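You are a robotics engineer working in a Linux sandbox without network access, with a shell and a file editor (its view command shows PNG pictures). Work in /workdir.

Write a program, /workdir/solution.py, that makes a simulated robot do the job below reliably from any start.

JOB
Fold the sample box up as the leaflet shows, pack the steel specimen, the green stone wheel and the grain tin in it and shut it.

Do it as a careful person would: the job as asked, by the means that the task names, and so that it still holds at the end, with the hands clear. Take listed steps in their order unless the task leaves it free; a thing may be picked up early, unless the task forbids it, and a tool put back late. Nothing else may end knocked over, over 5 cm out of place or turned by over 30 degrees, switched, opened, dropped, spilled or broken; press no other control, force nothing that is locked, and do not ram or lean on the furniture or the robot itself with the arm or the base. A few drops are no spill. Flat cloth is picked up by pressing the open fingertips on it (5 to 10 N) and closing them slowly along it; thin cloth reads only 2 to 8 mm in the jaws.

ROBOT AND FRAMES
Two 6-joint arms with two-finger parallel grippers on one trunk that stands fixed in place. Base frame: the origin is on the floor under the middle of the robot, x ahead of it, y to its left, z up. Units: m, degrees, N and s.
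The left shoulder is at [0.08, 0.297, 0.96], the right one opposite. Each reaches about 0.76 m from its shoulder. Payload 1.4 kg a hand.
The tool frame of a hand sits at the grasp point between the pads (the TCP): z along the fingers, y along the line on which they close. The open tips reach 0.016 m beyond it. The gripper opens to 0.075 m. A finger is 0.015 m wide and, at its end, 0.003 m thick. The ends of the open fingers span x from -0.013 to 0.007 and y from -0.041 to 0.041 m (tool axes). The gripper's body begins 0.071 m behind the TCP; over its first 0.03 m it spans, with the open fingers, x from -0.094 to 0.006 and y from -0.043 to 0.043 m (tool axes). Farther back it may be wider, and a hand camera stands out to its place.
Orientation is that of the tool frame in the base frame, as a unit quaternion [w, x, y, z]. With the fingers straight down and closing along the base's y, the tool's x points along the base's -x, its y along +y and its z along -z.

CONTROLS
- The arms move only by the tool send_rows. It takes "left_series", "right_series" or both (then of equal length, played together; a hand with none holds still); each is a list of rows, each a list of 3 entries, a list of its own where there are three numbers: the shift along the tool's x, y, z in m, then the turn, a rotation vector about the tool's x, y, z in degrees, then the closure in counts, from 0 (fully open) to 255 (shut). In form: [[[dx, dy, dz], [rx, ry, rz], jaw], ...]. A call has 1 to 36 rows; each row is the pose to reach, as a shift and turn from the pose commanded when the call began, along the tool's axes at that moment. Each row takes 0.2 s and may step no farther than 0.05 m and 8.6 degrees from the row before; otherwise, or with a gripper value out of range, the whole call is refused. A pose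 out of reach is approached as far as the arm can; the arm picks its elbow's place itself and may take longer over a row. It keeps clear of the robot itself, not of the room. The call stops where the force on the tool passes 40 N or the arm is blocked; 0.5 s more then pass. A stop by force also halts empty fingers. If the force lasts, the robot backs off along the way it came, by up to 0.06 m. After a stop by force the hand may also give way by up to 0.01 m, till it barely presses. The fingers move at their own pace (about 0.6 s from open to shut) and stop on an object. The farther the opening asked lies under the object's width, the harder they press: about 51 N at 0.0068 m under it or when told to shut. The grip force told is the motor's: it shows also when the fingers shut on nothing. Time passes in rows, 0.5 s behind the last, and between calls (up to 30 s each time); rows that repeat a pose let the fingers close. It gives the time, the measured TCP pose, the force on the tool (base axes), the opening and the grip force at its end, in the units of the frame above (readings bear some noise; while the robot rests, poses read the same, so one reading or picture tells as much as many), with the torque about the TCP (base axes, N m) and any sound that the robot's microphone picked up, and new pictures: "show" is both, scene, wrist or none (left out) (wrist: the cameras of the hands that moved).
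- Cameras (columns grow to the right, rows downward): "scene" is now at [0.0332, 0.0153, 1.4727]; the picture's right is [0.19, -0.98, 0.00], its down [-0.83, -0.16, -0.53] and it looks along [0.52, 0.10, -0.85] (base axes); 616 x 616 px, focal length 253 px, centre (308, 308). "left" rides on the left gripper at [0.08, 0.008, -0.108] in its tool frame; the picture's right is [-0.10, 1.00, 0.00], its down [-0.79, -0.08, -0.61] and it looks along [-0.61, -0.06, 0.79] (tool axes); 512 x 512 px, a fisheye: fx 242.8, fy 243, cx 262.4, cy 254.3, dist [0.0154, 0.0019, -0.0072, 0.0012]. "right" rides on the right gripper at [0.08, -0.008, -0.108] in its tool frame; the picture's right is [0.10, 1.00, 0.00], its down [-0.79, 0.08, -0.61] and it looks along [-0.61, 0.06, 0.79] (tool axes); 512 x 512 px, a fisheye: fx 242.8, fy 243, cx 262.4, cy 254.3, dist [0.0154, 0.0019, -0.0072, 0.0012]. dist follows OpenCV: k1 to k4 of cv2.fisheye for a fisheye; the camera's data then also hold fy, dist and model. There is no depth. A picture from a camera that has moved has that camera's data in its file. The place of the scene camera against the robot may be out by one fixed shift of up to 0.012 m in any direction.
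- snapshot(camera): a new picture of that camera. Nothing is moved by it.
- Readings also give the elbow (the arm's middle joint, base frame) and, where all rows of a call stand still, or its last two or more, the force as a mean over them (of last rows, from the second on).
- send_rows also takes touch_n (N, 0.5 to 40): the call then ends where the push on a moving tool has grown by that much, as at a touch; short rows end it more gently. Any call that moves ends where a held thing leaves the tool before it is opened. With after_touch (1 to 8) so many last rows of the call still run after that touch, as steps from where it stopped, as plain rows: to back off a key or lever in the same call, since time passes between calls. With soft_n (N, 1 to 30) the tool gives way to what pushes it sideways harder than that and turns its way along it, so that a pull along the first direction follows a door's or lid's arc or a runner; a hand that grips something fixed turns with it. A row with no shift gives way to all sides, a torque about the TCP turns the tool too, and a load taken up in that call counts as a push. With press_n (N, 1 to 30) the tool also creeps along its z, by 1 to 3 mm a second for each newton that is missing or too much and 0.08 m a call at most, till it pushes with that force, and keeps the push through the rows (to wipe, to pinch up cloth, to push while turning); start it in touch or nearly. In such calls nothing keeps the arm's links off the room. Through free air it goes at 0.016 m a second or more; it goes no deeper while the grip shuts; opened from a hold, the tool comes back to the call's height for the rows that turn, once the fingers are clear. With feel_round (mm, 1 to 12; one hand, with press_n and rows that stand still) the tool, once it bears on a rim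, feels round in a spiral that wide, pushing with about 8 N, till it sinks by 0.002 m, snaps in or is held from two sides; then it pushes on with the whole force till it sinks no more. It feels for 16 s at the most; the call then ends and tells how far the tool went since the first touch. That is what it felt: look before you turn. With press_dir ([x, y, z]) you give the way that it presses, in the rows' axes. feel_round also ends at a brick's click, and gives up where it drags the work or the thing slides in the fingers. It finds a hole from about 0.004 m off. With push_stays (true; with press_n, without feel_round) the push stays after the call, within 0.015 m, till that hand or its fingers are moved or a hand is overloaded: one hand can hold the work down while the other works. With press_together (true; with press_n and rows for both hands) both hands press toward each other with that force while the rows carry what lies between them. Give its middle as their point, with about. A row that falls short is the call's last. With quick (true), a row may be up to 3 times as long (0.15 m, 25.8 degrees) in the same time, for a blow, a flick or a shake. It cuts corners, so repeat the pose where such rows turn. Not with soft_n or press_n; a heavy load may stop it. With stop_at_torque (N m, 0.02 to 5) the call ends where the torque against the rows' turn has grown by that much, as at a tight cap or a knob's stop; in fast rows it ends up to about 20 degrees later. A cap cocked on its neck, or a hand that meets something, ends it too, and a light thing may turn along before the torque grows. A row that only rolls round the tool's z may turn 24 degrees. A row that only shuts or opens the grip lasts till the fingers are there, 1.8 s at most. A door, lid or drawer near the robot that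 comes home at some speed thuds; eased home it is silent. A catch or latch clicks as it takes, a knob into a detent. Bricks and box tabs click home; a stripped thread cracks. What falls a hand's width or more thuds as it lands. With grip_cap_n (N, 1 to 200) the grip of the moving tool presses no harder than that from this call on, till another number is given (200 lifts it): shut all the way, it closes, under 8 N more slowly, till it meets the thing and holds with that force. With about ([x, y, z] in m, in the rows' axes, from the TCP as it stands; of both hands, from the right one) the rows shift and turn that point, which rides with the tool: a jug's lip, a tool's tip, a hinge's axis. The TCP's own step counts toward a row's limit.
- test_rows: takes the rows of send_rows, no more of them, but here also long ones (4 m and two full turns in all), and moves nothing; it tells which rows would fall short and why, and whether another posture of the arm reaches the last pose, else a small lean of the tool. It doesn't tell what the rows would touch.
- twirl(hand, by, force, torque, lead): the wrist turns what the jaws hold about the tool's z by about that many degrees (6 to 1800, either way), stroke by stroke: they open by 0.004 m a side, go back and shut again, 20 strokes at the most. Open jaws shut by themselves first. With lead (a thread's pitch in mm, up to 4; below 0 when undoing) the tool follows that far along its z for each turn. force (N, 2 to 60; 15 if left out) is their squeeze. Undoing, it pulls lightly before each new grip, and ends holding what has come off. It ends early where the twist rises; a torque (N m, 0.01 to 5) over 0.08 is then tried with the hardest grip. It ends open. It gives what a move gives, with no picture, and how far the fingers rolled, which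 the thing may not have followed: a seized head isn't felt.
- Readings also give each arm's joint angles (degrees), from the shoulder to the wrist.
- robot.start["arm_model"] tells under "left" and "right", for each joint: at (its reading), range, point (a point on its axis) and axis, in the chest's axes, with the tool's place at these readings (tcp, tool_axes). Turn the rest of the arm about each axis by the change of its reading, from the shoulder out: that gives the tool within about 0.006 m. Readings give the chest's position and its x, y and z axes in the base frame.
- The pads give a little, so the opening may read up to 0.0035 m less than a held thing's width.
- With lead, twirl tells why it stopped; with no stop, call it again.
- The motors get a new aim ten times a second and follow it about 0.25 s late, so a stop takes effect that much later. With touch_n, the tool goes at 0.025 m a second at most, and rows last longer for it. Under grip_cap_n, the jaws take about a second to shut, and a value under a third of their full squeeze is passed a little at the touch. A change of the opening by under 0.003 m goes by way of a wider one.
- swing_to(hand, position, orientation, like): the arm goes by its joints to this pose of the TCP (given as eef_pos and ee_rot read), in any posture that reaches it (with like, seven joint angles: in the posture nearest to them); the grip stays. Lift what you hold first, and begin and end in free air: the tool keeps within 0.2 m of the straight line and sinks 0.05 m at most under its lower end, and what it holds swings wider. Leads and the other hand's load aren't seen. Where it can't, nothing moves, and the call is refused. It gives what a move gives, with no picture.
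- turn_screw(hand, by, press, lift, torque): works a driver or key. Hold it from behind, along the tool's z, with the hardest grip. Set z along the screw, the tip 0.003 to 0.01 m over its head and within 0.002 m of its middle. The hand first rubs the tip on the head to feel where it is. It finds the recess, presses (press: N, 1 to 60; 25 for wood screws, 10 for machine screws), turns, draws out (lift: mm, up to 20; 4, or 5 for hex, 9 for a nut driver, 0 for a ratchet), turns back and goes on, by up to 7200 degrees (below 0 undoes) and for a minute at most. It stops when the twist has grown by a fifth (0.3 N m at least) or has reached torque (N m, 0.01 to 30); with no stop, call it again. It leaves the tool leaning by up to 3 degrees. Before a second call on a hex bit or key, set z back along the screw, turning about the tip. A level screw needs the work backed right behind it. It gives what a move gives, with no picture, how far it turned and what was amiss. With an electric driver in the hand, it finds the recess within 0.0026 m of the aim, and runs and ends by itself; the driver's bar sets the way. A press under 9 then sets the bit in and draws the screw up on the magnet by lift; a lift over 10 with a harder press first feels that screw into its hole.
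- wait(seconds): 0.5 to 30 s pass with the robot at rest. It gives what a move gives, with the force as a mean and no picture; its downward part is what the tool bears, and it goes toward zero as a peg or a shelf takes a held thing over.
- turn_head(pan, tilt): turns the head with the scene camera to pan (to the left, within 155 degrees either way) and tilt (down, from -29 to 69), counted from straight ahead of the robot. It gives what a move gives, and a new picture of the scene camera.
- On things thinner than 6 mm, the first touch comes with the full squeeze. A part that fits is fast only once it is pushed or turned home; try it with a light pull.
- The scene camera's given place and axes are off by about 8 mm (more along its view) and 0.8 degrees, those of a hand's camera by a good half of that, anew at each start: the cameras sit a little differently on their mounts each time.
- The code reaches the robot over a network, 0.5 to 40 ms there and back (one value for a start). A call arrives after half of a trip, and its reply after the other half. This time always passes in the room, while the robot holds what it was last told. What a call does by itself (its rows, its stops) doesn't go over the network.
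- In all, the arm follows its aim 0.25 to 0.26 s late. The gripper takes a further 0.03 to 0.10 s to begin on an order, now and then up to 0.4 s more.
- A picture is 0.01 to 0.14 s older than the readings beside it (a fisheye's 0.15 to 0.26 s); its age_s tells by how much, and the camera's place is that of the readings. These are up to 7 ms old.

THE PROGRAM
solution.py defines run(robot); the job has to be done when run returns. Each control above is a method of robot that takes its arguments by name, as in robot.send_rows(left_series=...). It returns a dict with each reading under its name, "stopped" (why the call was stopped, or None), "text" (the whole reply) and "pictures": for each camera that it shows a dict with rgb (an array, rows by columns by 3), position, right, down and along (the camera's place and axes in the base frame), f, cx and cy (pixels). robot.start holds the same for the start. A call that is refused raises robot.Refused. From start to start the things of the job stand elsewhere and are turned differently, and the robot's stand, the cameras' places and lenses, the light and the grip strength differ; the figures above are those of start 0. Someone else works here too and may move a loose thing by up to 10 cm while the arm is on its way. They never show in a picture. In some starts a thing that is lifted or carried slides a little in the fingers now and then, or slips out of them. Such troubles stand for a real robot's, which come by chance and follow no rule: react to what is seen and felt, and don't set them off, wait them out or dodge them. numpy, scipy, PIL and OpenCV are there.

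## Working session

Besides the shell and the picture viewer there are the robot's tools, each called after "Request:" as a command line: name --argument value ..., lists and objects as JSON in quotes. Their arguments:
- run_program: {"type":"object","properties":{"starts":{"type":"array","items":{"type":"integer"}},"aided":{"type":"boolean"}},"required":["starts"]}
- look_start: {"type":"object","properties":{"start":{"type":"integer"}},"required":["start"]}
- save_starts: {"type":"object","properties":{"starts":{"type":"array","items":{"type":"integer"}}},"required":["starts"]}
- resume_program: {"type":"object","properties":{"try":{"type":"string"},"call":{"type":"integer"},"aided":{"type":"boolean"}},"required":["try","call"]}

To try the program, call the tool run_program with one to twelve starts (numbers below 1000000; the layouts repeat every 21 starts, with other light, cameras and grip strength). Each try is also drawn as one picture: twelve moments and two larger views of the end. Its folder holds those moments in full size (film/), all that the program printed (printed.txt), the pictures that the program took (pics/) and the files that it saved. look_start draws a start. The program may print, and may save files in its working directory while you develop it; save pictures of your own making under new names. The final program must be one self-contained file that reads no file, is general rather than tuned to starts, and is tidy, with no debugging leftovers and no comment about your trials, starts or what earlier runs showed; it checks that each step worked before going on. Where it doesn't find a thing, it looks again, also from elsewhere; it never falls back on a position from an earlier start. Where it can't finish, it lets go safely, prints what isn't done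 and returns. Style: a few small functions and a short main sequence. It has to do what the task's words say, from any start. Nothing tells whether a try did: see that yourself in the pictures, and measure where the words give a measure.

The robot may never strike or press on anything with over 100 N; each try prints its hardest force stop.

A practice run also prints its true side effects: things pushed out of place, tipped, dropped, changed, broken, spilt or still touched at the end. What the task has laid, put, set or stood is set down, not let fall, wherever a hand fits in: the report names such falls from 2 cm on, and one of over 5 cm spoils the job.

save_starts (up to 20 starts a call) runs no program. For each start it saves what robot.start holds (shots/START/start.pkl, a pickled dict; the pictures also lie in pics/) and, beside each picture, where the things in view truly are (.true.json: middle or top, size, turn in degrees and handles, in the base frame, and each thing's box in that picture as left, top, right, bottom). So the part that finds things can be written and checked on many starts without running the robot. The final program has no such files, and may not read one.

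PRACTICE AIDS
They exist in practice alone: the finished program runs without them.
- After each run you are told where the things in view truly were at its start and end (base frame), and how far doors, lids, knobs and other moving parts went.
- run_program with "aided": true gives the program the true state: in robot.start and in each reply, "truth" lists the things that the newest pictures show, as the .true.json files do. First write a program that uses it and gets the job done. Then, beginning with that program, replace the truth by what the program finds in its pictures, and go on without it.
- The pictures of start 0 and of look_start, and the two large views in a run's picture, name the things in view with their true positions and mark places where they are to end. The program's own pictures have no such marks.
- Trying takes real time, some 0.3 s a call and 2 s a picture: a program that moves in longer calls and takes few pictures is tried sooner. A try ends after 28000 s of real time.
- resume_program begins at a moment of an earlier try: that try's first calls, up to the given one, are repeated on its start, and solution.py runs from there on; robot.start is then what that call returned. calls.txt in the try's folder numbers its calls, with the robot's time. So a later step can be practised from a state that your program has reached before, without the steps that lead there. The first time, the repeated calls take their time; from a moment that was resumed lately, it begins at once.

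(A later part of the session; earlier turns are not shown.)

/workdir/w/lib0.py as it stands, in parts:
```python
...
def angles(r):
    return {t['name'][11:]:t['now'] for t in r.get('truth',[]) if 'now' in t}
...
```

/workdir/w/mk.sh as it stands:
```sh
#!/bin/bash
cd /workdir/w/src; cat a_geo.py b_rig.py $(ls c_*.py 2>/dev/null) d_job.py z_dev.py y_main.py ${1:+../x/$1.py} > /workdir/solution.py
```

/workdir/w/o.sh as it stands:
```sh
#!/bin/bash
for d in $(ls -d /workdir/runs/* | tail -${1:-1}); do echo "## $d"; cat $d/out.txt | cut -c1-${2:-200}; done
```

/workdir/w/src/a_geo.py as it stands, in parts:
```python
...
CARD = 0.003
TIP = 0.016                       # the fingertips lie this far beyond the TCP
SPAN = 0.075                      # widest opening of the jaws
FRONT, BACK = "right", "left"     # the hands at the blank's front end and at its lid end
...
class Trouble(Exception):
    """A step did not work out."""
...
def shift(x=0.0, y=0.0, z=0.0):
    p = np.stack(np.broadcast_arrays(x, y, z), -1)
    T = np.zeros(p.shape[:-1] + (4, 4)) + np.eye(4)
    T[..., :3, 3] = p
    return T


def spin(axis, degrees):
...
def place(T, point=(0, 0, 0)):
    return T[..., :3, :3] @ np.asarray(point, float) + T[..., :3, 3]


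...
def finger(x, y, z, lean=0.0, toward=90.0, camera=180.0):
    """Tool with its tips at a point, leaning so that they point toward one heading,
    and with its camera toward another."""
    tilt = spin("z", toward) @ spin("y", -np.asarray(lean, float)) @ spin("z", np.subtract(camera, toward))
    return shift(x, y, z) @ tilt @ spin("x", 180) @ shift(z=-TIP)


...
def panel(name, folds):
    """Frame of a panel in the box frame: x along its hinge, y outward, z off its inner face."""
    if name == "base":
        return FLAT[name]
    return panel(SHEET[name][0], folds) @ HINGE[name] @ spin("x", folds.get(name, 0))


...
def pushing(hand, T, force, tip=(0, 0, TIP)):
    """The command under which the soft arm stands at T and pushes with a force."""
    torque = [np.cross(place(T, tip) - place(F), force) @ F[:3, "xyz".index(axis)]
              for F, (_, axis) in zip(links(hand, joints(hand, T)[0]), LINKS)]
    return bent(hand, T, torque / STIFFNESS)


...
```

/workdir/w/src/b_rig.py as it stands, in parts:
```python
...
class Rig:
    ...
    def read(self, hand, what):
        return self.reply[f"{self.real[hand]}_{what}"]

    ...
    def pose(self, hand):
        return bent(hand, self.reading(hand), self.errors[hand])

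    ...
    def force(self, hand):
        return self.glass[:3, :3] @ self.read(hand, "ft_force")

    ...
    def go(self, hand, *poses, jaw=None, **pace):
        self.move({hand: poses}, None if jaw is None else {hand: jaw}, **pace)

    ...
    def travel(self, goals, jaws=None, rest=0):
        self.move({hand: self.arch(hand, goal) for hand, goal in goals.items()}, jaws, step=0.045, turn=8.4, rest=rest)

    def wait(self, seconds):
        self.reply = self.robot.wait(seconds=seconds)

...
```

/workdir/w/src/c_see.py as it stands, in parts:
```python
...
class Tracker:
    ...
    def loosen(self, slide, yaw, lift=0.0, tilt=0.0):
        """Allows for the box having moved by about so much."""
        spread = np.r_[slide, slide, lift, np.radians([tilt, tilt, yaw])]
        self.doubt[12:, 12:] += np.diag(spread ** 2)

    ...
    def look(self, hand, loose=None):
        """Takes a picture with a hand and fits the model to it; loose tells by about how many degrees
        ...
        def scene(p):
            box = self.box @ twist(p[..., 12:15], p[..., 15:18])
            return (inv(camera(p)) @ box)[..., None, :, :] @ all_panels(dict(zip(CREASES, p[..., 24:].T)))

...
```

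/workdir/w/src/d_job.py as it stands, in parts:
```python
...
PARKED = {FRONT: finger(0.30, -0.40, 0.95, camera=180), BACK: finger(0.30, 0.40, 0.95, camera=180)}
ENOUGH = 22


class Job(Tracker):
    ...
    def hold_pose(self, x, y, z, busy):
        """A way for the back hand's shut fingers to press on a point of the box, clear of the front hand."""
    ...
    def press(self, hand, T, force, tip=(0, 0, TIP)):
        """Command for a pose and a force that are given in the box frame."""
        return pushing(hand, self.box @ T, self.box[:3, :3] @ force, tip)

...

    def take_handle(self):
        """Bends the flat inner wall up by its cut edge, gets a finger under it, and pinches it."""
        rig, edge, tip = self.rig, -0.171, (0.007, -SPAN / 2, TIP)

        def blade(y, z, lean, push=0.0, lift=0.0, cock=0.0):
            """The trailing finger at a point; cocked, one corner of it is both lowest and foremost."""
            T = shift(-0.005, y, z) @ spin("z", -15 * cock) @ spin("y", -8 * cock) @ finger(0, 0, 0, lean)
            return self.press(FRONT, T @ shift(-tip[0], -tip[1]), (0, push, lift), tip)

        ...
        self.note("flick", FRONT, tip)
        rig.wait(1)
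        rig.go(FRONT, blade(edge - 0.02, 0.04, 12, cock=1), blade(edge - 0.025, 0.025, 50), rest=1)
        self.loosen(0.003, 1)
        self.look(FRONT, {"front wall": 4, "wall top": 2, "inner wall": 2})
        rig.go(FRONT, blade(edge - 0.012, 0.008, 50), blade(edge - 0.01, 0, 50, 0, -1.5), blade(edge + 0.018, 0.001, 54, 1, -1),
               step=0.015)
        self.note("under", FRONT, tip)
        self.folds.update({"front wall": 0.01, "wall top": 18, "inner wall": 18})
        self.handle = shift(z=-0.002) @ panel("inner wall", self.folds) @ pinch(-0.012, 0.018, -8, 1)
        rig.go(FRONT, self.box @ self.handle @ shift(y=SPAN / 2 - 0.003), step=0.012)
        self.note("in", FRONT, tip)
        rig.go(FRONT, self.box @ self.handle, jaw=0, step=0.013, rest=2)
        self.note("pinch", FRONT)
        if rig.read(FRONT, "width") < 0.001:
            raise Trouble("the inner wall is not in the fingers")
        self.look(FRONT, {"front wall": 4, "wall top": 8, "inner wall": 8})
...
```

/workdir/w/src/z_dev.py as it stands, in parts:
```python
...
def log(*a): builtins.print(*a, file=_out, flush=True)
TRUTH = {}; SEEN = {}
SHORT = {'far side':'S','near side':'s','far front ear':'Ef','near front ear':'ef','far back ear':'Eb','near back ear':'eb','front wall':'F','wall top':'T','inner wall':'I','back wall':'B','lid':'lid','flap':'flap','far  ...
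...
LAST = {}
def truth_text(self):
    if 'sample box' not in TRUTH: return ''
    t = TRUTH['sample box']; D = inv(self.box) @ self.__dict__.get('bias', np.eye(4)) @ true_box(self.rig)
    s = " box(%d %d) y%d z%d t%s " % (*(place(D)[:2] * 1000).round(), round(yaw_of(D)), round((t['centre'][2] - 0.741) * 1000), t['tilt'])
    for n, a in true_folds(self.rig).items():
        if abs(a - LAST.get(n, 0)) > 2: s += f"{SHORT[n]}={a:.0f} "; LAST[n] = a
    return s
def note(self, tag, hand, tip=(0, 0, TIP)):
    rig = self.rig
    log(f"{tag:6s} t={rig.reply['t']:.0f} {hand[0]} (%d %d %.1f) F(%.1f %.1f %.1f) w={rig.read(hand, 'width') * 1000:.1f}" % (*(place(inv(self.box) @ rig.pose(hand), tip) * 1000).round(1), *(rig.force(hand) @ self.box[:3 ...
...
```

```bash
cd /workdir/w; python3 - <<'E'
s=open('src/d_job.py').read()
a=s.index('    def take_handle'); b=s.index('        self.folds.update({"front wall": 0.01')
s=s[:a]+'''    def blade(self, y, z, lean, push=0.0, lift=0.0, cock=0.0):
        """The front hand's trailing finger at a point; cocked, one corner is both lowest and foremost."""
        T = shift(-0.005, y, z) @ spin("z", -15 * cock) @ spin("y", -8 * cock) @ finger(0, 0, 0, lean)
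        return self.press(FRONT, T @ shift(-CORNER[0], -CORNER[1]), (0, push, lift), CORNER)

    def bend_up(self, push):
        """Lifts the flat inner wall by friction on its cut edge, far enough that it stays ajar."""
        rig, blade, edge, tip = self.rig, self.blade, -0.171, CORNER

        def raised(angle):
            c, s = np.cos(np.radians(angle)), np.sin(np.radians(angle))
            return blade(edge + 0.091 * (1 - c), floor + 0.091 * s, 12, push * c + 1.2 * s, 1.2 * c - push * s, 1)

        rig.go(FRONT, blade(edge - 0.01, 0.015, 12, cock=1), blade(edge - 0.009, 0, 12, 0, -3, 1), step=0.02)
        floor = place(inv(self.box) @ rig.pose(FRONT), CORNER)[2]
        self.note("floor", FRONT, tip)
        rig.go(FRONT, blade(edge, floor, 12, 3, -3.5, 1), blade(edge, floor, 12, push + 1.5, -3.5, 1), step=0.008)
        self.note("push", FRONT, tip)
        rig.go(FRONT, blade(edge, floor, 12, push + 0.5, -1.5, 1), blade(edge, floor + 0.002, 12, push, 0, 1),
               *map(raised, (4, 11, 19, 27)), step=0.015, rest=3)
        self.note("flick", FRONT, tip)
        rig.go(FRONT, blade(edge - 0.02, 0.04, 12, cock=1), blade(edge - 0.025, 0.025, 50), rest=1)
        self.loosen(0.003, 1)
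        self.look(FRONT, {"front wall": 4, "wall top": 2, "inner wall": 2})
        return panel("far tab", self.folds)[2, 3] > 0.0075

    def take_handle(self):
        """Gets a finger under the flat inner wall, and pinches it."""
        rig, blade, edge, tip = self.rig, self.blade, -0.171, CORNER
        hold = self.hold_pose(0, 0.05, CARD, [finger(0, -0.06, 0.04, 15), finger(0, -0.12, 0.03, 55)])
        rig.travel({BACK: shift(z=0.05) @ hold, FRONT: blade(edge - 0.025, 0.05, 12, cock=1)}, {BACK: 0, FRONT: SPAN})
        rig.go(BACK, hold, pushing(BACK, hold, -12 * Z), step=0.02)
        self.loosen(0.002, 0.5)
        self.look(FRONT)
        if not any(self.bend_up(push) for push in (5, 5.5, 6, 4.5, 6)):
            raise Trouble("the inner wall does not come up")
        rig.go(FRONT, blade(edge - 0.012, 0.008, 50), blade(edge - 0.01, 0, 50, 0, -1.5), blade(edge + 0.018, 0.001, 54, 1, -1),
               step=0.015)
        self.note("under", FRONT, tip)
'''+s[b:]
s=s.replace("ENOUGH = 22\n","ENOUGH = 22\nCORNER = (0.007, -SPAN / 2, TIP)     # of the front hand's trailing finger\n")
open('src/d_job.py','w').write(s)
E
./mk.sh
```

```text
(no output)
```

Request:
resume_program --try "028_start18" --call 25 --aided true

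```text
start 18: the program ran to its end; ended at 97 s after 30 calls; force stops 0; side effects: sample box is still touched; picture: runs/031_start18/film.png
truly, at the start (base frame, m): sample box middle [0.359, 0.009, 0.741], turned 5.0 degrees; steel specimen middle [0.538, -0.221, 0.75], turned 108.0 degrees; sample box inside top [0.359, 0.011, 0.743], turned 5.0 degrees; green stone wheel middle [0.395, -0.275, 0.749], turned 56.0 degrees; grain tin middle [0.439, 0.456, 0.749], turned 141.0 degrees; sample box inner wall middle [0.372, -0.14, 0.741], turned to 0.0 degrees (shut 90.0, open 0.0); sample box lid middle [0.344, 0.195, 0.741], turned to 0.0 degrees (shut 90.0, open 0.0); sample box wall top middle [0.37, -0.113, 0.741], turned to -0.0 degrees (shut 90.0, open 0.0); sample box back wall middle [0.352, 0.105, 0.741], turned to -0.0 degrees (shut 90.0, open 0.0); sample box front wall middle [0.367, -0.086, 0.741], turned to -0.0 degrees (shut 90.0, open 0.0); sample box right lid wing middle [0.439, 0.206, 0.741], turned to 0.0 degrees (shut 90.0, open 0.0); sample box right back ear middle [0.457, 0.113, 0.741], turned to 0.0 degrees (shut 90.0, open 0.0); sample box left lid wing middle [0.249, 0.19, 0.741], turned to 0.0 degrees (shut 90.0, open 0.0); sample box lid flap middle [0.337, 0.281, 0.741], turned to 0.0 degrees (shut 90.0, open 0.0); sample box left front ear middle [0.262, -0.096, 0.741], turned to -0.0 degrees (shut 90.0, open 0.0); sample box left back ear middle [0.246, 0.096, 0.741], turned to 0.0 degrees (shut 90.0, open 0.0)
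truly, at the end (base frame, m): sample box middle [0.359, 0.011, 0.741], turned 5.0 degrees; steel specimen middle [0.538, -0.221, 0.75], turned 108.0 degrees; sample box inside top [0.359, 0.013, 0.743], turned 5.0 degrees; green stone wheel middle [0.395, -0.275, 0.749], turned 56.0 degrees; grain tin middle [0.439, 0.456, 0.749], turned 141.0 degrees; sample box back wall middle [0.351, 0.107, 0.741], turned to 0.0 degrees (shut 90.0, open 0.0); sample box inner wall middle [0.371, -0.138, 0.742], turned to 0.1 degrees (shut 90.0, open 0.0); sample box wall top middle [0.369, -0.111, 0.742], turned to -0.1 degrees (shut 90.0, open 0.0); sample box front wall middle [0.367, -0.084, 0.742], turned to 0.1 degrees (shut 90.0, open 0.0); sample box right back ear middle [0.456, 0.115, 0.742], turned to 0.1 degrees (shut 90.0, open 0.0); sample box left back ear middle [0.246, 0.098, 0.742], turned to 0.1 degrees (shut 90.0, open 0.0); sample box right side middle [0.464, 0.02, 0.742], turned to 0.0 degrees (shut 90.0, open 0.0); sample box left side middle [0.254, 0.003, 0.742], turned to 0.0 degrees (shut 90.0, open 0.0); sample box lid middle [0.344, 0.197, 0.742], turned to -0.0 degrees (shut 90.0, open 0.0); sample box right front ear middle [0.472, -0.077, 0.742], turned to -0.0 degrees (shut 90.0, open 0.0); sample box left front ear middle [0.262, -0.094, 0.742], turned to -0.0 degrees (shut 90.0, open 0.0)
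truly, parts that move: sample box inner wall turns from 90 (shut) to 0 (open) degrees: 0 at the start, 0 to 8.5 on the way, 0.1 at the end; sample box lid turns from 90 (shut) to 0 (open) degrees: 0 at the start, -0.1 to 0 on the way, -0 at the end; sample box wall top turns from 90 (shut) to 0 (open) degrees: -0 at the start, -0.1 to 9.5 on the way, -0.1 at the end; sample box back wall turns from 90 (shut) to 0 (open) degrees: -0 at the start, -0 to 0.1 on the way, 0 at the end; sample box front wall turns from 90 (shut) to 0 (open) degrees: -0 at the start, -0 to 12.6 on the way, 0.1 at the end; sample box right lid wing turns from 90 (shut) to 0 (open) degrees: 0 at the start, 0 to 0 on the way, 0 at the end; sample box right back ear turns from 90 (shut) to 0 (open) degrees: 0 at the start, 0 to 0.1 on the way, 0.1 at the end; sample box left lid wing turns from 90 (shut) to 0 (open) degrees: 0 at the start, 0 to 0 on the way, 0 at the end
```

```bash
cd /workdir; w/o.sh
```

```text
## /workdir/runs/031_start18
==== handle (call 26)
hold 12 270 180 slack 41.0
look029 r 114/0 d(0 1 0|0 0 0)  box(0 -1) y0 z0 t0 
floor  t=54 r (-8 -182 -0.8) F(-0.6 -1.2 5.6) w=75.0 box(0 -1) y0 z0 t0 
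push   t=56 r (-6 -167 -0.3) F(0.5 -5.3 2.9) w=75.0 box(0 0) y0 z0 t0 
flick  t=58 r (-3 -138 40.7) F(0.6 0.3 -1.2) w=75.0 box(0 0) y0 z0 t0 
look034 r 274/22 d(-1 0 0|0 0 0) F:0/0 T:0/0 I:0/0 box(1 0) y0 z0 t0 
floor  t=63 r (-6 -183 -0.9) F(-1.3 -1.4 3.9) w=75.0 box(1 0) y0 z0 t0 
push   t=64 r (-7 -166 -0.6) F(-1.3 -5.4 4.3) w=75.0 box(1 0) y0 z0 t0 
flick  t=67 r (-5 -137 41.2) F(-0.1 -1.5 -0.2) w=75.0 box(1 0) y0 z0 t0 
look039 r 275/9 d(0 0 0|0 0 0) F:0/0 T:0/-0 I:0/0 box(2 0) y0 z0 t0 
floor  t=72 r (-7 -183 -0.5) F(0.2 0.7 1.9) w=74.9 box(2 0) y0 z0 t0 
push   t=74 r (-6 -165 0.1) F(-0.7 -6.1 1.9) w=75.0 box(2 1) y0 z0 t0 
flick  t=76 r (-3 -135 41.0) F(1.0 -0.1 0.1) w=75.0 box(2 1) y0 z0 t0 
look044 r 271/11 d(0 0 0|0 0 0) F:0/-0 T:0/0 I:0/0 box(2 1) y0 z0 t0 
floor  t=81 r (-7 -182 -0.4) F(-2.0 -0.8 3.8) w=75.0 box(2 1) y0 z0 t0 
push   t=83 r (-6 -165 0.1) F(0.4 -4.5 3.4) w=75.0 box(2 1) y0 z0 t0 
flick  t=85 r (0 -141 41.8) F(-0.4 -0.1 -0.1) w=75.0 box(2 1) y0 z0 t0 
look049 r 271/12 d(0 0 0|0 0 -0) F:0/-0 T:0/0 I:0/1 box(2 1) y0 z0 t0 
floor  t=90 r (-8 -183 -0.2) F(-1.0 -0.5 4.6) w=75.0 box(2 1) y0 z0 t0 
push   t=92 r (-6 -165 0.0) F(-1.2 -5.5 2.9) w=75.0 box(2 1) y0 z0 t0 
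flick  t=94 r (-5 -158 36.2) F(-0.8 -4.8 0.2) w=75.0 box(2 1) y0 z0 t0 F=13 T=10 I=8 
look054 r 275/12 d(0 0 0|0 0 -0) F:0/0 T:0/-0 I:0/0 box(2 1) y0 z0 t0 F=0 T=-0 I=0 
TROUBLE the inner wall does not come up ['line 652, in take_handle']
```

```bash
cd /workdir/w; cat > x/4.py <<'E'
def edge_z():
    f={n:TRUTH['sample box '+n]['now'] for n in ('front wall','wall top','inner wall')}
    return round(place(panel('inner wall',f),(0,0.0446,0))[2]*1000-1.5,1), list(f.values())
def exp(self):
    rig, edge, blade = self.rig, -0.171, self.blade
    hold = self.hold_pose(0, 0.05, CARD, [finger(0, -0.06, 0.04, 15), finger(0, -0.12, 0.03, 55)])
    rig.travel({BACK: shift(z=0.05) @ hold, FRONT: blade(edge - 0.025, 0.05, 12)}, {BACK: 0, FRONT: SPAN})
    rig.go(BACK, hold, pushing(BACK, hold, -12 * Z), step=0.02)
    def st(t): log(t,"%.1f %.1f (%.1f %.1f)" % (*(place(inv(self.box) @ rig.pose(FRONT), CORNER)[1:]*1000), *(rig.force(FRONT) @ self.box[:3, :3])[1:]), *edge_z())
    def raised(angle,push=5,T=1.2):
        c, s = np.cos(np.radians(angle)), np.sin(np.radians(angle)); T=min(T,angle/10)
        return blade(edge + 0.091 * (1 - c), floor + 0.091 * s, 12, push * c + T * s, T * c - push * s, 1)
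    for top in (12,18,24,32):
        rig.go(FRONT, blade(edge - 0.01, 0.015, 12, cock=1), blade(edge - 0.009, 0, 12, 0, -3, 1), step=0.02)
        floor = place(inv(self.box) @ rig.pose(FRONT), CORNER)[2]
        rig.go(FRONT, blade(edge, floor, 12, 3, -3.5, 1), blade(edge, floor, 12, 6.5, -3.5, 1), step=0.008); st('push')
        for a in (6,12,18,24,32):
            if a<=top: rig.go(FRONT, raised(a), step=0.012); st(a)
        rig.wait(3); st('held')
        rig.go(FRONT, *[raised(a) for a in np.linspace(top,7,4)[1:]], step=0.012); st('down')
        rig.go(FRONT, raised(7,0,0), blade(edge-0.015,0.012,12,cock=1), step=0.012); st('off')
STAGES=[('calib',None),('handle',exp)]
E
./mk.sh 4
```

```text
(no output)
```

Request:
resume_program --try "028_start18" --call 25 --aided true

```text
start 18: the program ran to its end; ended at 100 s after 37 calls; force stops 0; side effects: sample box is still touched; picture: runs/032_start18/film.png
truly, at the start (base frame, m): sample box middle [0.359, 0.009, 0.741], turned 5.0 degrees; steel specimen middle [0.538, -0.221, 0.75], turned 108.0 degrees; sample box inside top [0.359, 0.011, 0.743], turned 5.0 degrees; green stone wheel middle [0.395, -0.275, 0.749], turned 56.0 degrees; grain tin middle [0.439, 0.456, 0.749], turned 141.0 degrees; sample box inner wall middle [0.372, -0.14, 0.741], turned to 0.0 degrees (shut 90.0, open 0.0); sample box lid middle [0.344, 0.195, 0.741], turned to 0.0 degrees (shut 90.0, open 0.0); sample box wall top middle [0.37, -0.113, 0.741], turned to -0.0 degrees (shut 90.0, open 0.0); sample box back wall middle [0.352, 0.105, 0.741], turned to -0.0 degrees (shut 90.0, open 0.0); sample box front wall middle [0.367, -0.086, 0.741], turned to -0.0 degrees (shut 90.0, open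 0.0); sample box right lid wing middle [0.439, 0.206, 0.741], turned to 0.0 degrees (shut 90.0, open 0.0); sample box right back ear middle [0.457, 0.113, 0.741], turned to 0.0 degrees (shut 90.0, open 0.0); sample box left lid wing middle [0.249, 0.19, 0.741], turned to 0.0 degrees (shut 90.0, open 0.0); sample box lid flap middle [0.337, 0.281, 0.741], turned to 0.0 degrees (shut 90.0, open 0.0); sample box left front ear middle [0.262, -0.096, 0.741], turned to -0.0 degrees (shut 90.0, open 0.0); sample box left back ear middle [0.246, 0.096, 0.741], turned to 0.0 degrees (shut 90.0, open 0.0)
truly, at the end (base frame, m): sample box middle [0.359, 0.012, 0.741], turned 5.0 degrees; steel specimen middle [0.538, -0.221, 0.75], turned 108.0 degrees; sample box inside top [0.359, 0.014, 0.743], turned 5.0 degrees; green stone wheel middle [0.395, -0.275, 0.749], turned 56.0 degrees; grain tin middle [0.439, 0.456, 0.749], turned 141.0 degrees; sample box inner wall middle [0.373, -0.137, 0.751], turned to 1.4 degrees (shut 90.0, open 0.0); sample box back wall middle [0.351, 0.107, 0.741], turned to 0.1 degrees (shut 90.0, open 0.0); sample box wall top middle [0.37, -0.11, 0.747], turned to 1.3 degrees (shut 90.0, open 0.0); sample box front wall middle [0.368, -0.083, 0.744], turned to 5.8 degrees (shut 90.0, open 0.0); sample box right back ear middle [0.456, 0.116, 0.742], turned to 0.2 degrees (shut 90.0, open 0.0); sample box left back ear middle [0.246, 0.098, 0.742], turned to 0.2 degrees (shut 90.0, open 0.0); sample box right side middle [0.465, 0.021, 0.742], turned to 0.1 degrees (shut 90.0, open 0.0); sample box left side middle [0.254, 0.003, 0.742], turned to 0.1 degrees (shut 90.0, open 0.0); sample box right front ear middle [0.473, -0.076, 0.742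], turned to -0.0 degrees (shut 90.0, open 0.0); sample box left front ear middle [0.263, -0.094, 0.742], turned to -0.0 degrees (shut 90.0, open 0.0); sample box lid middle [0.343, 0.198, 0.742], turned to -0.0 degrees (shut 90.0, open 0.0)
truly, parts that move: sample box inner wall turns from 90 (shut) to 0 (open) degrees: 0 at the start, 0 to 9.1 on the way, 1.4 at the end; sample box lid turns from 90 (shut) to 0 (open) degrees: 0 at the start, 0 to 0 on the way, -0 at the end; sample box wall top turns from 90 (shut) to 0 (open) degrees: -0 at the start, -0 to 10.3 on the way, 1.3 at the end; sample box back wall turns from 90 (shut) to 0 (open) degrees: -0 at the start, -0 to 0.2 on the way, 0.1 at the end; sample box front wall turns from 90 (shut) to 0 (open) degrees: -0 at the start, -0 to 17.8 on the way, 5.8 at the end; sample box right lid wing turns from 90 (shut) to 0 (open) degrees: 0 at the start, 0 to 0 on the way, 0 at the end; sample box right back ear turns from 90 (shut) to 0 (open) degrees: 0 at the start, 0 to 0.2 on the way, 0.2 at the end; sample box left lid wing turns from 90 (shut) to 0 (open) degrees: 0 at the start, 0 to 0 on the way, 0 at the end
```

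```bash
cd /workdir; w/o.sh
```

```text
## /workdir/runs/032_start18
==== handle (call 26)
hold 12 270 180 slack 41.0
push -167.3 -2.3 (-5.7 2.4) 0.0 [0.0, 0.0, 0.0]
6 -167.9 3.8 (-3.3 -1.1) 5.4 [2.5, 0.8, 0.5]
12 -166.5 14.9 (-3.0 -0.7) 16.1 [6.1, 3.6, 3.1]
held -166.1 15.3 (-2.8 0.4) 16.6 [6.2, 3.8, 3.2]
down -166.6 11.7 (-3.7 0.2) 13.5 [4.4, 3.8, 3.2]
off -184.8 10.8 (0.3 0.2) 2.4 [0.4, 1.0, 1.1]
push -165.7 -2.4 (-4.6 2.0) 2.2 [0.4, 0.9, 0.9]
6 -166.1 4.5 (-4.5 -0.5) 8.3 [3.5, 1.5, 1.1]
12 -164.7 15.0 (-3.9 -0.6) 18.5 [7.2, 4.0, 3.3]
18 -162.5 23.3 (-2.9 -0.8) 26.7 [10.1, 6.1, 5.3]
held -162.3 23.4 (-3.3 -0.6) 26.8 [10.1, 6.2, 5.3]
down -164.7 13.1 (-5.2 1.2) 17.5 [5.2, 5.3, 5.0]
off -184.8 10.0 (0.5 -0.8) 1.9 [0.2, 0.9, 1.0]
push -165.3 -1.9 (-5.5 0.2) 1.9 [0.2, 0.9, 0.9]
6 -165.9 5.0 (-2.4 -1.2) 7.9 [3.4, 1.4, 1.0]
12 -164.3 14.7 (-4.2 -1.8) 17.2 [6.5, 3.9, 3.3]
18 -162.8 22.2 (-3.3 -0.8) 24.9 [9.5, 5.6, 4.8]
24 -160.0 30.4 (-3.3 -0.5) 32.9 [12.5, 7.7, 6.7]
held -159.6 30.8 (-3.4 -0.1) 33.4 [12.5, 8.0, 7.0]
down -164.4 12.6 (-3.6 1.0) 16.3 [4.9, 4.9, 4.5]
off -186.1 10.6 (-0.2 0.4) 1.7 [0.2, 0.7, 0.9]
push -164.7 -2.2 (-5.7 3.1) 1.2 [-0.0, 0.7, 0.8]
6 -165.4 4.5 (-4.6 -0.6) 7.2 [3.2, 1.2, 0.8]
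12 -164.1 14.5 (-3.6 -0.7) 16.9 [6.5, 3.7, 3.1]
18 -162.1 23.1 (-3.2 -1.0) 25.4 [9.8, 5.6, 4.8]
24 -158.3 32.6 (-2.7 -0.7) 34.8 [12.8, 8.7, 7.6]
32 -153.9 42.8 (-4.0 -0.8) 44.3 [17.5, 10.3, 9.0]
held -153.7 42.8 (-2.2 0.3) 44.9 [17.8, 10.3, 9.1]
down -164.3 13.0 (-4.9 0.3) 16.3 [6.9, 2.7, 2.6]
off -186.6 8.9 (0.1 -0.8) 12.3 [5.8, 1.3, 1.4]
```

```bash
cd /workdir/w; python3 - <<'E'
s=open('src/d_job.py').read()
a=s.index('        def raised(angle):'); b=s.index('        self.loosen(0.003, 1)')
s=s[:a]+'''        def raised(angle):
            c, s, spring = np.cos(np.radians(angle)), np.sin(np.radians(angle)), min(1.2, angle / 10)
            return blade(edge + 0.091 * (1 - c), floor + 0.091 * s, 12, push * c + spring * s, spring * c - push * s, 1)

        rig.go(FRONT, blade(edge - 0.01, 0.015, 12, cock=1), blade(edge - 0.009, 0, 12, 0, -3, 1), step=0.02)
        floor = place(inv(self.box) @ rig.pose(FRONT), CORNER)[2]
        rig.go(FRONT, blade(edge, floor, 12, 3, -3.5, 1), blade(edge, floor, 12, push + 1.5, -3.5, 1), step=0.008)
        self.note("push", FRONT, tip)
        rig.go(FRONT, *map(raised, np.arange(0, 34.1, 2)), step=0.005, rest=2)
        self.note("top", FRONT, tip)
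        rig.go(FRONT, *map(raised, (28, 22, 16, 11)), blade(edge - 0.02, 0.018, 12, cock=1), step=0.012)
        rig.go(FRONT, blade(edge - 0.025, 0.025, 50), rest=1)
'''+s[b:]
open('src/d_job.py','w').write(s)
E
./mk.sh
```

```text
(no output)
```

Request:
resume_program --try "028_start18" --call 25 --aided true

```text
start 18: the program ran to its end; ended at 93 s after 24 calls; force stops 1, the hardest at 40 N; side effects: sample box is still touched; picture: runs/033_start18/film.png
truly, at the start (base frame, m): sample box middle [0.359, 0.009, 0.741], turned 5.0 degrees; steel specimen middle [0.538, -0.221, 0.75], turned 108.0 degrees; sample box inside top [0.359, 0.011, 0.743], turned 5.0 degrees; green stone wheel middle [0.395, -0.275, 0.749], turned 56.0 degrees; grain tin middle [0.439, 0.456, 0.749], turned 141.0 degrees; sample box inner wall middle [0.372, -0.14, 0.741], turned to 0.0 degrees (shut 90.0, open 0.0); sample box lid middle [0.344, 0.195, 0.741], turned to 0.0 degrees (shut 90.0, open 0.0); sample box wall top middle [0.37, -0.113, 0.741], turned to -0.0 degrees (shut 90.0, open 0.0); sample box back wall middle [0.352, 0.105, 0.741], turned to -0.0 degrees (shut 90.0, open 0.0); sample box front wall middle [0.367, -0.086, 0.741], turned to -0.0 degrees (shut 90.0, open 0.0); sample box right lid wing middle [0.439, 0.206, 0.741], turned to 0.0 degrees (shut 90.0, open 0.0); sample box right back ear middle [0.457, 0.113, 0.741], turned to 0.0 degrees (shut 90.0, open 0.0); sample box left lid wing middle [0.249, 0.19, 0.741], turned to 0.0 degrees (shut 90.0, open 0.0); sample box lid flap middle [0.337, 0.281, 0.741], turned to 0.0 degrees (shut 90.0, open 0.0); sample box left front ear middle [0.262, -0.096, 0.741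], turned to -0.0 degrees (shut 90.0, open 0.0); sample box left back ear middle [0.246, 0.096, 0.741], turned to 0.0 degrees (shut 90.0, open 0.0)
truly, at the end (base frame, m): sample box middle [0.359, 0.011, 0.741], turned 5.0 degrees; steel specimen middle [0.538, -0.221, 0.75], turned 108.0 degrees; sample box inside top [0.359, 0.013, 0.743], turned 5.0 degrees; green stone wheel middle [0.395, -0.275, 0.749], turned 56.0 degrees; grain tin middle [0.439, 0.456, 0.749], turned 141.0 degrees; sample box inner wall middle [0.371, -0.138, 0.748], turned to 1.0 degrees (shut 90.0, open 0.0); sample box back wall middle [0.351, 0.107, 0.741], turned to 0.0 degrees (shut 90.0, open 0.0); sample box wall top middle [0.369, -0.111, 0.745], turned to 0.9 degrees (shut 90.0, open 0.0); sample box front wall middle [0.366, -0.084, 0.743], turned to 4.3 degrees (shut 90.0, open 0.0); sample box right back ear middle [0.456, 0.115, 0.742], turned to 0.1 degrees (shut 90.0, open 0.0); sample box left back ear middle [0.246, 0.098, 0.742], turned to 0.0 degrees (shut 90.0, open 0.0); sample box right side middle [0.464, 0.02, 0.742], turned to 0.0 degrees (shut 90.0, open 0.0); sample box left side middle [0.253, 0.003, 0.742], turned to 0.1 degrees (shut 90.0, open 0.0); sample box right front ear middle [0.472, -0.077, 0.742], turned to -0.0 degrees (shut 90.0, open 0.0); sample box lid middle [0.344, 0.197, 0.741], turned to -0.0 degrees (shut 90.0, open 0.0); sample box left front ear middle [0.261, -0.094, 0.742], turned to -0.0 degrees (shut 90.0, open 0.0)
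truly, parts that move: sample box inner wall turns from 90 (shut) to 0 (open) degrees: 0 at the start, 0 to 10.3 on the way, 1 at the end; sample box lid turns from 90 (shut) to 0 (open) degrees: 0 at the start, 0 to 0 on the way, -0 at the end; sample box wall top turns from 90 (shut) to 0 (open) degrees: -0 at the start, -0.1 to 11.5 on the way, 0.9 at the end; sample box back wall turns from 90 (shut) to 0 (open) degrees: -0 at the start, -0 to 0.1 on the way, 0 at the end; sample box front wall turns from 90 (shut) to 0 (open) degrees: -0 at the start, -0 to 18.2 on the way, 4.3 at the end; sample box right lid wing turns from 90 (shut) to 0 (open) degrees: 0 at the start, 0 to 0 on the way, 0 at the end; sample box right back ear turns from 90 (shut) to 0 (open) degrees: 0 at the start, 0 to 0.1 on the way, 0.1 at the end; sample box left lid wing turns from 90 (shut) to 0 (open) degrees: 0 at the start, 0 to 0 on the way, 0 at the end
```

```bash
cd /workdir; w/o.sh
```

```text
## /workdir/runs/033_start18
==== handle (call 26)
hold 12 270 180 slack 41.0
look029 r 114/0 d(0 1 0|0 0 0)  box(0 -1) y0 z0 t0 
push   t=56 r (-8 -167 -0.7) F(-1.7 -8.1 4.0) w=75.0 box(0 0) y0 z0 t0 
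top    t=60 r (-2 -134 48.7) F(-0.1 -0.3 -0.1) w=75.0 box(0 0) y0 z0 t0 
look035 r 277/14 d(-1 -1 0|0 0 0) F:0/0 T:0/0 I:0/0 box(2 1) y0 z0 t0 
push   t=69 r (-7 -165 0.1) F(-0.1 -5.6 1.1) w=75.0 box(2 2) y0 z0 t0 
top    t=74 r (-3 -132 48.1) F(1.0 0.0 -0.3) w=75.0 box(2 2) y0 z0 t0 
look041 r 268/7 d(0 0 0|0 0 -0) F:0/-0 T:0/0 I:0/1 box(2 1) y0 z0 t0 
push   t=82 r (-5 -165 -0.4) F(-0.5 -5.7 2.7) w=75.0 box(2 1) y0 z0 t0 
top    t=87 r (-5 -152 47.0) F(-0.9 -4.3 0.6) w=75.0 box(2 2) y0 z0 t0 F=18 T=12 I=10 
look047 r 258/9 d(0 0 0|0 0 -0) F:4/4 T:1/1 I:0/1 box(2 2) y0 z0 t0 F=4 T=1 I=1 
['stopped in row 6 (right hand): the force on the tool passed its limit at 40 N (the readings are from after the stop); the commanded pose is now the measured one']
TROUBLE stopped in row 6 (right hand): the force on the tool passed its limit at 40 N (the readings are from after the stop); the commanded pose is now the measured one ['line 652, in take_handle', 'l
```

```bash
cd /workdir; tail -3 runs/033_start18/calls.txt | cut -c1-300; ls runs/033_start18/pics | tail -3; python3 - <<'E'
from PIL import Image
import glob
f=sorted(glob.glob('/workdir/runs/033_start18/pics/*scene.png'))[-1]
a=Image.open(f).crop((200,200,460,400)).resize((780,600),Image.LANCZOS); b=Image.open('/workdir/runs/033_start18/fit_047.jpg')
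im=Image.new('RGB',(1292,600)); im.paste(a,(0,0)); im.paste(b,(780,0)); im.save('/workdir/w/a.png')
E
```

```text
47 91.3 s snapshot
48 93.4 s send_rows
49 93.4 s snapshot
061_right.png
064_scene.json
064_scene.png
```

View /workdir/w/a.png

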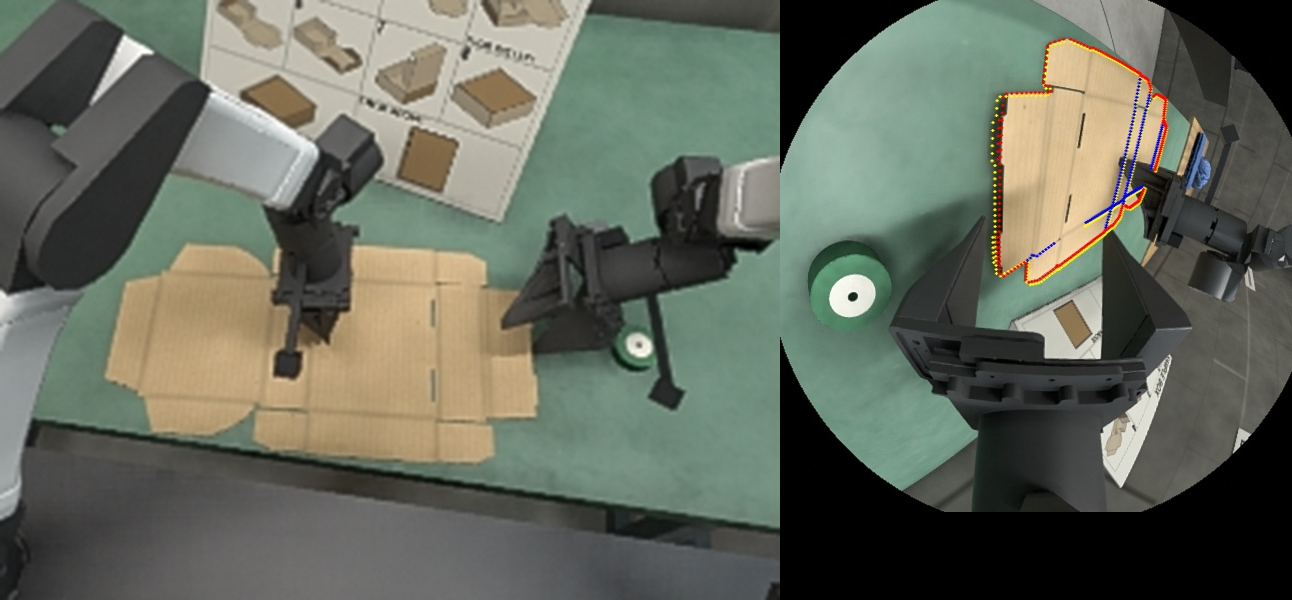

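```bash
cd /workdir/w; python3 - <<'E'
s=open('src/d_job.py').read()
s=s.replace("blade(edge, floor, 12, push + 1.5, -3.5, 1), step=0.008)","blade(edge, floor, 12, push, -3, 1), step=0.008)")
s=s.replace("np.arange(0, 34.1, 2)), step=0.005, rest=2)","np.arange(0, 36.1, 3)), step=0.006, rest=2)")
s=s.replace("(5, 5.5, 6, 4.5, 6)","(7.5, 8, 7, 8.5, 7.5)").replace("pushing(BACK, hold, -12 * Z)","pushing(BACK, hold, -18 * Z)")
s=s.replace("*map(raised, (28, 22, 16, 11)), blade(edge - 0.02, 0.018, 12, cock=1), step=0.012)","*map(raised, (30, 24, 18, 13)), blade(edge - 0.02, 0.02, 12, cock=1), step=0.012)")
s=s.replace('''        rig.go(FRONT, blade(edge - 0.012, 0.008, 50), blade(edge - 0.01, 0, 50, 0, -1.5), blade(edge + 0.018, 0.001, 54, 1, -1),
               step=0.015)
''','''        rig.go(FRONT, blade(edge - 0.012, 0.01, 50), blade(edge - 0.01, 0.002, 50, 0, -1.5), step=0.01)
        floor = place(inv(self.box) @ rig.pose(FRONT), CORNER)[2]
        self.note("down", FRONT, tip)
        rig.go(FRONT, blade(edge - 0.008, floor + 0.001, 50), blade(edge + 0.018, floor + 0.002, 54, 0.5), step=0.007)
''')
open('src/d_job.py','w').write(s)
E
./mk.sh; python3 mock2.py 18 | grep MOCK
```

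```text
(no output)
```

Request:
resume_program --try "028_start18" --call 25 --aided true

```text
start 18: the program ran to its end; ended at 115 s after 35 calls; force stops 0; side effects: sample box is still touched; picture: runs/034_start18/film.png
truly, at the start (base frame, m): sample box middle [0.359, 0.009, 0.741], turned 5.0 degrees; steel specimen middle [0.538, -0.221, 0.75], turned 108.0 degrees; sample box inside top [0.359, 0.011, 0.743], turned 5.0 degrees; green stone wheel middle [0.395, -0.275, 0.749], turned 56.0 degrees; grain tin middle [0.439, 0.456, 0.749], turned 141.0 degrees; sample box inner wall middle [0.372, -0.14, 0.741], turned to 0.0 degrees (shut 90.0, open 0.0); sample box lid middle [0.344, 0.195, 0.741], turned to 0.0 degrees (shut 90.0, open 0.0); sample box wall top middle [0.37, -0.113, 0.741], turned to -0.0 degrees (shut 90.0, open 0.0); sample box back wall middle [0.352, 0.105, 0.741], turned to -0.0 degrees (shut 90.0, open 0.0); sample box front wall middle [0.367, -0.086, 0.741], turned to -0.0 degrees (shut 90.0, open 0.0); sample box right lid wing middle [0.439, 0.206, 0.741], turned to 0.0 degrees (shut 90.0, open 0.0); sample box right back ear middle [0.457, 0.113, 0.741], turned to 0.0 degrees (shut 90.0, open 0.0); sample box left lid wing middle [0.249, 0.19, 0.741], turned to 0.0 degrees (shut 90.0, open 0.0); sample box lid flap middle [0.337, 0.281, 0.741], turned to 0.0 degrees (shut 90.0, open 0.0); sample box left front ear middle [0.262, -0.096, 0.741], turned to -0.0 degrees (shut 90.0, open 0.0); sample box left back ear middle [0.246, 0.096, 0.741], turned to 0.0 degrees (shut 90.0, open 0.0)
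truly, at the end (base frame, m): sample box middle [0.359, 0.011, 0.741], turned 5.0 degrees; steel specimen middle [0.538, -0.221, 0.75], turned 108.0 degrees; sample box inside top [0.359, 0.013, 0.743], turned 5.0 degrees; green stone wheel middle [0.395, -0.275, 0.749], turned 56.0 degrees; grain tin middle [0.439, 0.456, 0.749], turned 141.0 degrees; sample box back wall middle [0.351, 0.106, 0.741], turned to 0.1 degrees (shut 90.0, open 0.0); sample box inner wall middle [0.371, -0.139, 0.742], turned to -0.1 degrees (shut 90.0, open 0.0); sample box wall top middle [0.369, -0.112, 0.742], turned to -0.3 degrees (shut 90.0, open 0.0); sample box front wall middle [0.367, -0.085, 0.742], turned to 0.2 degrees (shut 90.0, open 0.0); sample box right back ear middle [0.456, 0.114, 0.742], turned to 0.1 degrees (shut 90.0, open 0.0); sample box left back ear middle [0.246, 0.097, 0.742], turned to 0.1 degrees (shut 90.0, open 0.0); sample box right side middle [0.464, 0.02, 0.742], turned to 0.1 degrees (shut 90.0, open 0.0); sample box left side middle [0.254, 0.002, 0.742], turned to 0.1 degrees (shut 90.0, open 0.0); sample box lid middle [0.344, 0.197, 0.742], turned to -0.1 degrees (shut 90.0, open 0.0); sample box right front ear middle [0.472, -0.078, 0.742], turned to -0.0 degrees (shut 90.0, open 0.0); sample box left front ear middle [0.262, -0.095, 0.742], turned to -0.0 degrees (shut 90.0, open 0.0)
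truly, parts that move: sample box inner wall turns from 90 (shut) to 0 (open) degrees: 0 at the start, -0.1 to 0 on the way, -0.1 at the end; sample box lid turns from 90 (shut) to 0 (open) degrees: 0 at the start, -0.1 to 0 on the way, -0.1 at the end; sample box wall top turns from 90 (shut) to 0 (open) degrees: -0 at the start, -0.3 to -0 on the way, -0.3 at the end; sample box back wall turns from 90 (shut) to 0 (open) degrees: -0 at the start, -0 to 0.1 on the way, 0.1 at the end; sample box front wall turns from 90 (shut) to 0 (open) degrees: -0 at the start, -0 to 0.3 on the way, 0.2 at the end; sample box right lid wing turns from 90 (shut) to 0 (open) degrees: 0 at the start, 0 to 0 on the way, 0 at the end; sample box right back ear turns from 90 (shut) to 0 (open) degrees: 0 at the start, 0 to 0.1 on the way, 0.1 at the end; sample box left lid wing turns from 90 (shut) to 0 (open) degrees: 0 at the start, 0 to 0 on the way, 0 at the end
```

```bash
cd /workdir; w/o.sh
```

```text
## /workdir/runs/034_start18
==== handle (call 26)
hold 12 270 180 slack 41.0
look029 r 114/0 d(0 1 0|0 0 0)  box(0 -1) y0 z0 t0 
push   t=56 r (-7 -167 -0.6) F(-1.5 -6.1 2.7) w=75.0 box(0 -1) y0 z0 t0 
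top    t=60 r (-3 -123 48.6) F(1.6 -0.0 -0.6) w=75.0 box(0 0) y0 z0 t0 
look035 r 274/14 d(-1 -1 0|0 0 0) F:0/0 T:0/-0 I:0/0 box(2 1) y0 z0 t0 
push   t=69 r (-5 -165 0.2) F(1.4 -7.1 0.4) w=75.0 box(2 1) y0 z0 t0 
top    t=72 r (-2 -121 50.9) F(-0.9 0.8 -0.4) w=75.0 box(2 1) y0 z0 t0 
look041 r 271/6 d(0 0 0|0 0 0) F:0/0 T:0/-0 I:0/-0 box(2 0) y0 z0 t0 
push   t=81 r (-6 -166 -0.1) F(-0.1 -6.2 3.5) w=75.0 box(2 0) y0 z0 t0 
top    t=85 r (-2 -126 50.8) F(-0.4 -0.1 -0.1) w=75.0 box(2 0) y0 z0 t0 
look047 r 270/12 d(0 0 0|0 0 -0) F:0/0 T:0/-0 I:0/-0 box(2 1) y0 z0 t0 
push   t=94 r (-6 -165 0.0) F(-0.0 -5.7 0.9) w=75.0 box(2 1) y0 z0 t0 
top    t=97 r (-3 -120 50.4) F(-0.1 -0.4 0.2) w=75.0 box(2 2) y0 z0 t0 
look053 r 273/10 d(0 0 0|0 0 0) F:0/0 T:0/-0 I:0/-0 box(2 1) y0 z0 t0 
push   t=106 r (-5 -166 0.2) F(0.8 -6.2 3.6) w=75.0 box(2 1) y0 z0 t0 
top    t=110 r (-1 -122 50.8) F(-0.4 0.2 -0.1) w=75.0 box(2 1) y0 z0 t0 
look059 r 271/14 d(0 0 0|0 0 -0) F:0/0 T:0/-0 I:0/-0 box(3 1) y0 z0 t0 
TROUBLE the inner wall does not come up ['line 651, in take_handle']
```

```bash
cd /workdir/w; python3 - <<'E'
s=open('src/d_job.py').read()
a=s.index('    def bend_up'); b=s.index('    def take_handle')
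s=s[:a]+'''    def lift_edge(self, angles, push=5.0):
        """Presses a corner of the finger against the inner wall's cut edge and takes that through some angles."""
        rig, blade, edge, tip = self.rig, self.blade, -0.171, CORNER

        def raised(angle):
            c, s, spring = np.cos(np.radians(angle)), np.sin(np.radians(angle)), min(1.2, angle / 10)
            return blade(edge + 0.091 * (1 - c), floor + 0.091 * s, 12, push * c + spring * s, spring * c - push * s, 1)

        rig.go(FRONT, blade(edge - 0.01, 0.012, 12, cock=1), blade(edge - 0.009, 0, 12, 0, -3, 1), step=0.02)
        floor = place(inv(self.box) @ rig.pose(FRONT), CORNER)[2]
        rig.go(FRONT, blade(edge, floor, 12, 3, -3.5, 1), blade(edge, floor, 12, push + 1.5, -3.5, 1), step=0.008)
        self.note("push", FRONT, tip)
        rig.go(FRONT, *map(raised, angles), step=0.012)
        self.note("top", FRONT, tip)
        last = min(angles[-1], 14)
        rig.go(FRONT, *map(raised, np.linspace(angles[-1], last, 4)), blade(edge - 0.015, 0.0016 * last, 12, cock=1), step=0.012)
        self.note("off", FRONT, tip)

    def bend_up(self):
        """A small lift leaves the inner wall just off the table, so that the finger catches it for a big one."""
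        self.lift_edge([6])
        self.lift_edge([6, 12, 18, 24, 30, 36])
        self.rig.go(FRONT, self.blade(-0.196, 0.025, 50), rest=1)
        self.loosen(0.003, 1)
        self.look(FRONT, {"front wall": 4, "wall top": 2, "inner wall": 2})
        return panel("far tab", self.folds)[2, 3] > 0.009

'''+s[b:]
s=s.replace("self.bend_up(push) for push in (7.5, 8, 7, 8.5, 7.5)","self.bend_up() for _ in range(5)").replace("-18 * Z","-14 * Z")
open('src/d_job.py','w').write(s)
s=open('src/z_dev.py').read()
s=s.replace("abs(a - LAST.get(n, 0)) > 2: s += f\"{SHORT[n]}={a:.0f} \"","abs(a - LAST.get(n, 0)) > 0.8 + 0.02 * abs(a): s += f\"{SHORT[n]}={a:.0f} \"")
open('src/z_dev.py','w').write(s)
E
./mk.sh; python3 mock2.py 18 | grep MOCK
```

```text
(no output)
```

Request:
resume_program --try "028_start18" --call 25 --aided true

```text
start 18: the program ran to its end; ended at 86 s after 28 calls; force stops 0; side effects: sample box inner is still touched; picture: runs/035_start18/film.png
truly, at the start (base frame, m): sample box middle [0.359, 0.009, 0.741], turned 5.0 degrees; steel specimen middle [0.538, -0.221, 0.75], turned 108.0 degrees; sample box inside top [0.359, 0.011, 0.743], turned 5.0 degrees; green stone wheel middle [0.395, -0.275, 0.749], turned 56.0 degrees; grain tin middle [0.439, 0.456, 0.749], turned 141.0 degrees; sample box inner wall middle [0.372, -0.14, 0.741], turned to 0.0 degrees (shut 90.0, open 0.0); sample box lid middle [0.344, 0.195, 0.741], turned to 0.0 degrees (shut 90.0, open 0.0); sample box wall top middle [0.37, -0.113, 0.741], turned to -0.0 degrees (shut 90.0, open 0.0); sample box back wall middle [0.352, 0.105, 0.741], turned to -0.0 degrees (shut 90.0, open 0.0); sample box front wall middle [0.367, -0.086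, 0.741], turned to -0.0 degrees (shut 90.0, open 0.0); sample box right lid wing middle [0.439, 0.206, 0.741], turned to 0.0 degrees (shut 90.0, open 0.0); sample box right back ear middle [0.457, 0.113, 0.741], turned to 0.0 degrees (shut 90.0, open 0.0); sample box left lid wing middle [0.249, 0.19, 0.741], turned to 0.0 degrees (shut 90.0, open 0.0); sample box lid flap middle [0.337, 0.281, 0.741], turned to 0.0 degrees (shut 90.0, open 0.0); sample box left front ear middle [0.262, -0.096, 0.741], turned to -0.0 degrees (shut 90.0, open 0.0); sample box left back ear middle [0.246, 0.096, 0.741], turned to 0.0 degrees (shut 90.0, open 0.0)
truly, at the end (base frame, m): sample box middle [0.323, 0.019, 0.757], turned 28.0 degrees; steel specimen middle [0.538, -0.221, 0.75], turned 108.0 degrees; sample box inside top [0.322, 0.021, 0.758], turned 28.0 degrees; green stone wheel middle [0.395, -0.275, 0.749], turned 56.0 degrees; grain tin middle [0.439, 0.456, 0.749], turned 141.0 degrees; sample box inner wall middle [0.388, -0.102, 0.808], turned to 8.9 degrees (shut 90.0, open 0.0); sample box wall top middle [0.379, -0.084, 0.79], turned to 8.9 degrees (shut 90.0, open 0.0); sample box right side middle [0.416, 0.069, 0.757], turned to -0.7 degrees (shut 90.0, open 0.0); sample box front wall middle [0.367, -0.062, 0.779], turned to 14.7 degrees (shut 90.0, open 0.0); sample box right front ear middle [0.461, -0.015, 0.773], turned to 0.0 degrees (shut 90.0, open 0.0); sample box right back ear middle [0.371, 0.152, 0.744], turned to 5.1 degrees (shut 90.0, open 0.0); sample box left front ear middle [0.276, -0.116, 0.773], turned to 0.0 degrees (shut 90.0, open 0.0); sample box back wall middle [0.278, 0.103, 0.744], turned to 4.8 degrees (shut 90.0, open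 0.0); sample box left side middle [0.23, -0.031, 0.757], turned to 0.1 degrees (shut 90.0, open 0.0); sample box right lid wing middle [0.317, 0.23, 0.742], turned to 1.0 degrees (shut 90.0, open 0.0); sample box lid middle [0.235, 0.182, 0.742], turned to 4.4 degrees (shut 90.0, open 0.0)
truly, parts that move: sample box inner wall turns from 90 (shut) to 0 (open) degrees: 0 at the start, 0 to 13 on the way, 8.9 at the end; sample box lid turns from 90 (shut) to 0 (open) degrees: 0 at the start, -0.1 to 8.1 on the way, 4.4 at the end; sample box wall top turns from 90 (shut) to 0 (open) degrees: -0 at the start, -0 to 11.8 on the way, 8.9 at the end; sample box back wall turns from 90 (shut) to 0 (open) degrees: -0 at the start, -0 to 9.7 on the way, 4.8 at the end; sample box front wall turns from 90 (shut) to 0 (open) degrees: -0 at the start, -0 to 20.6 on the way, 14.7 at the end; sample box right lid wing turns from 90 (shut) to 0 (open) degrees: 0 at the start, 0 to 1 on the way, 1 at the end; sample box right back ear turns from 90 (shut) to 0 (open) degrees: 0 at the start, 0 to 12.5 on the way, 5.1 at the end; sample box left lid wing turns from 90 (shut) to 0 (open) degrees: 0 at the start, 0 to 0 on the way, 0 at the end
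```

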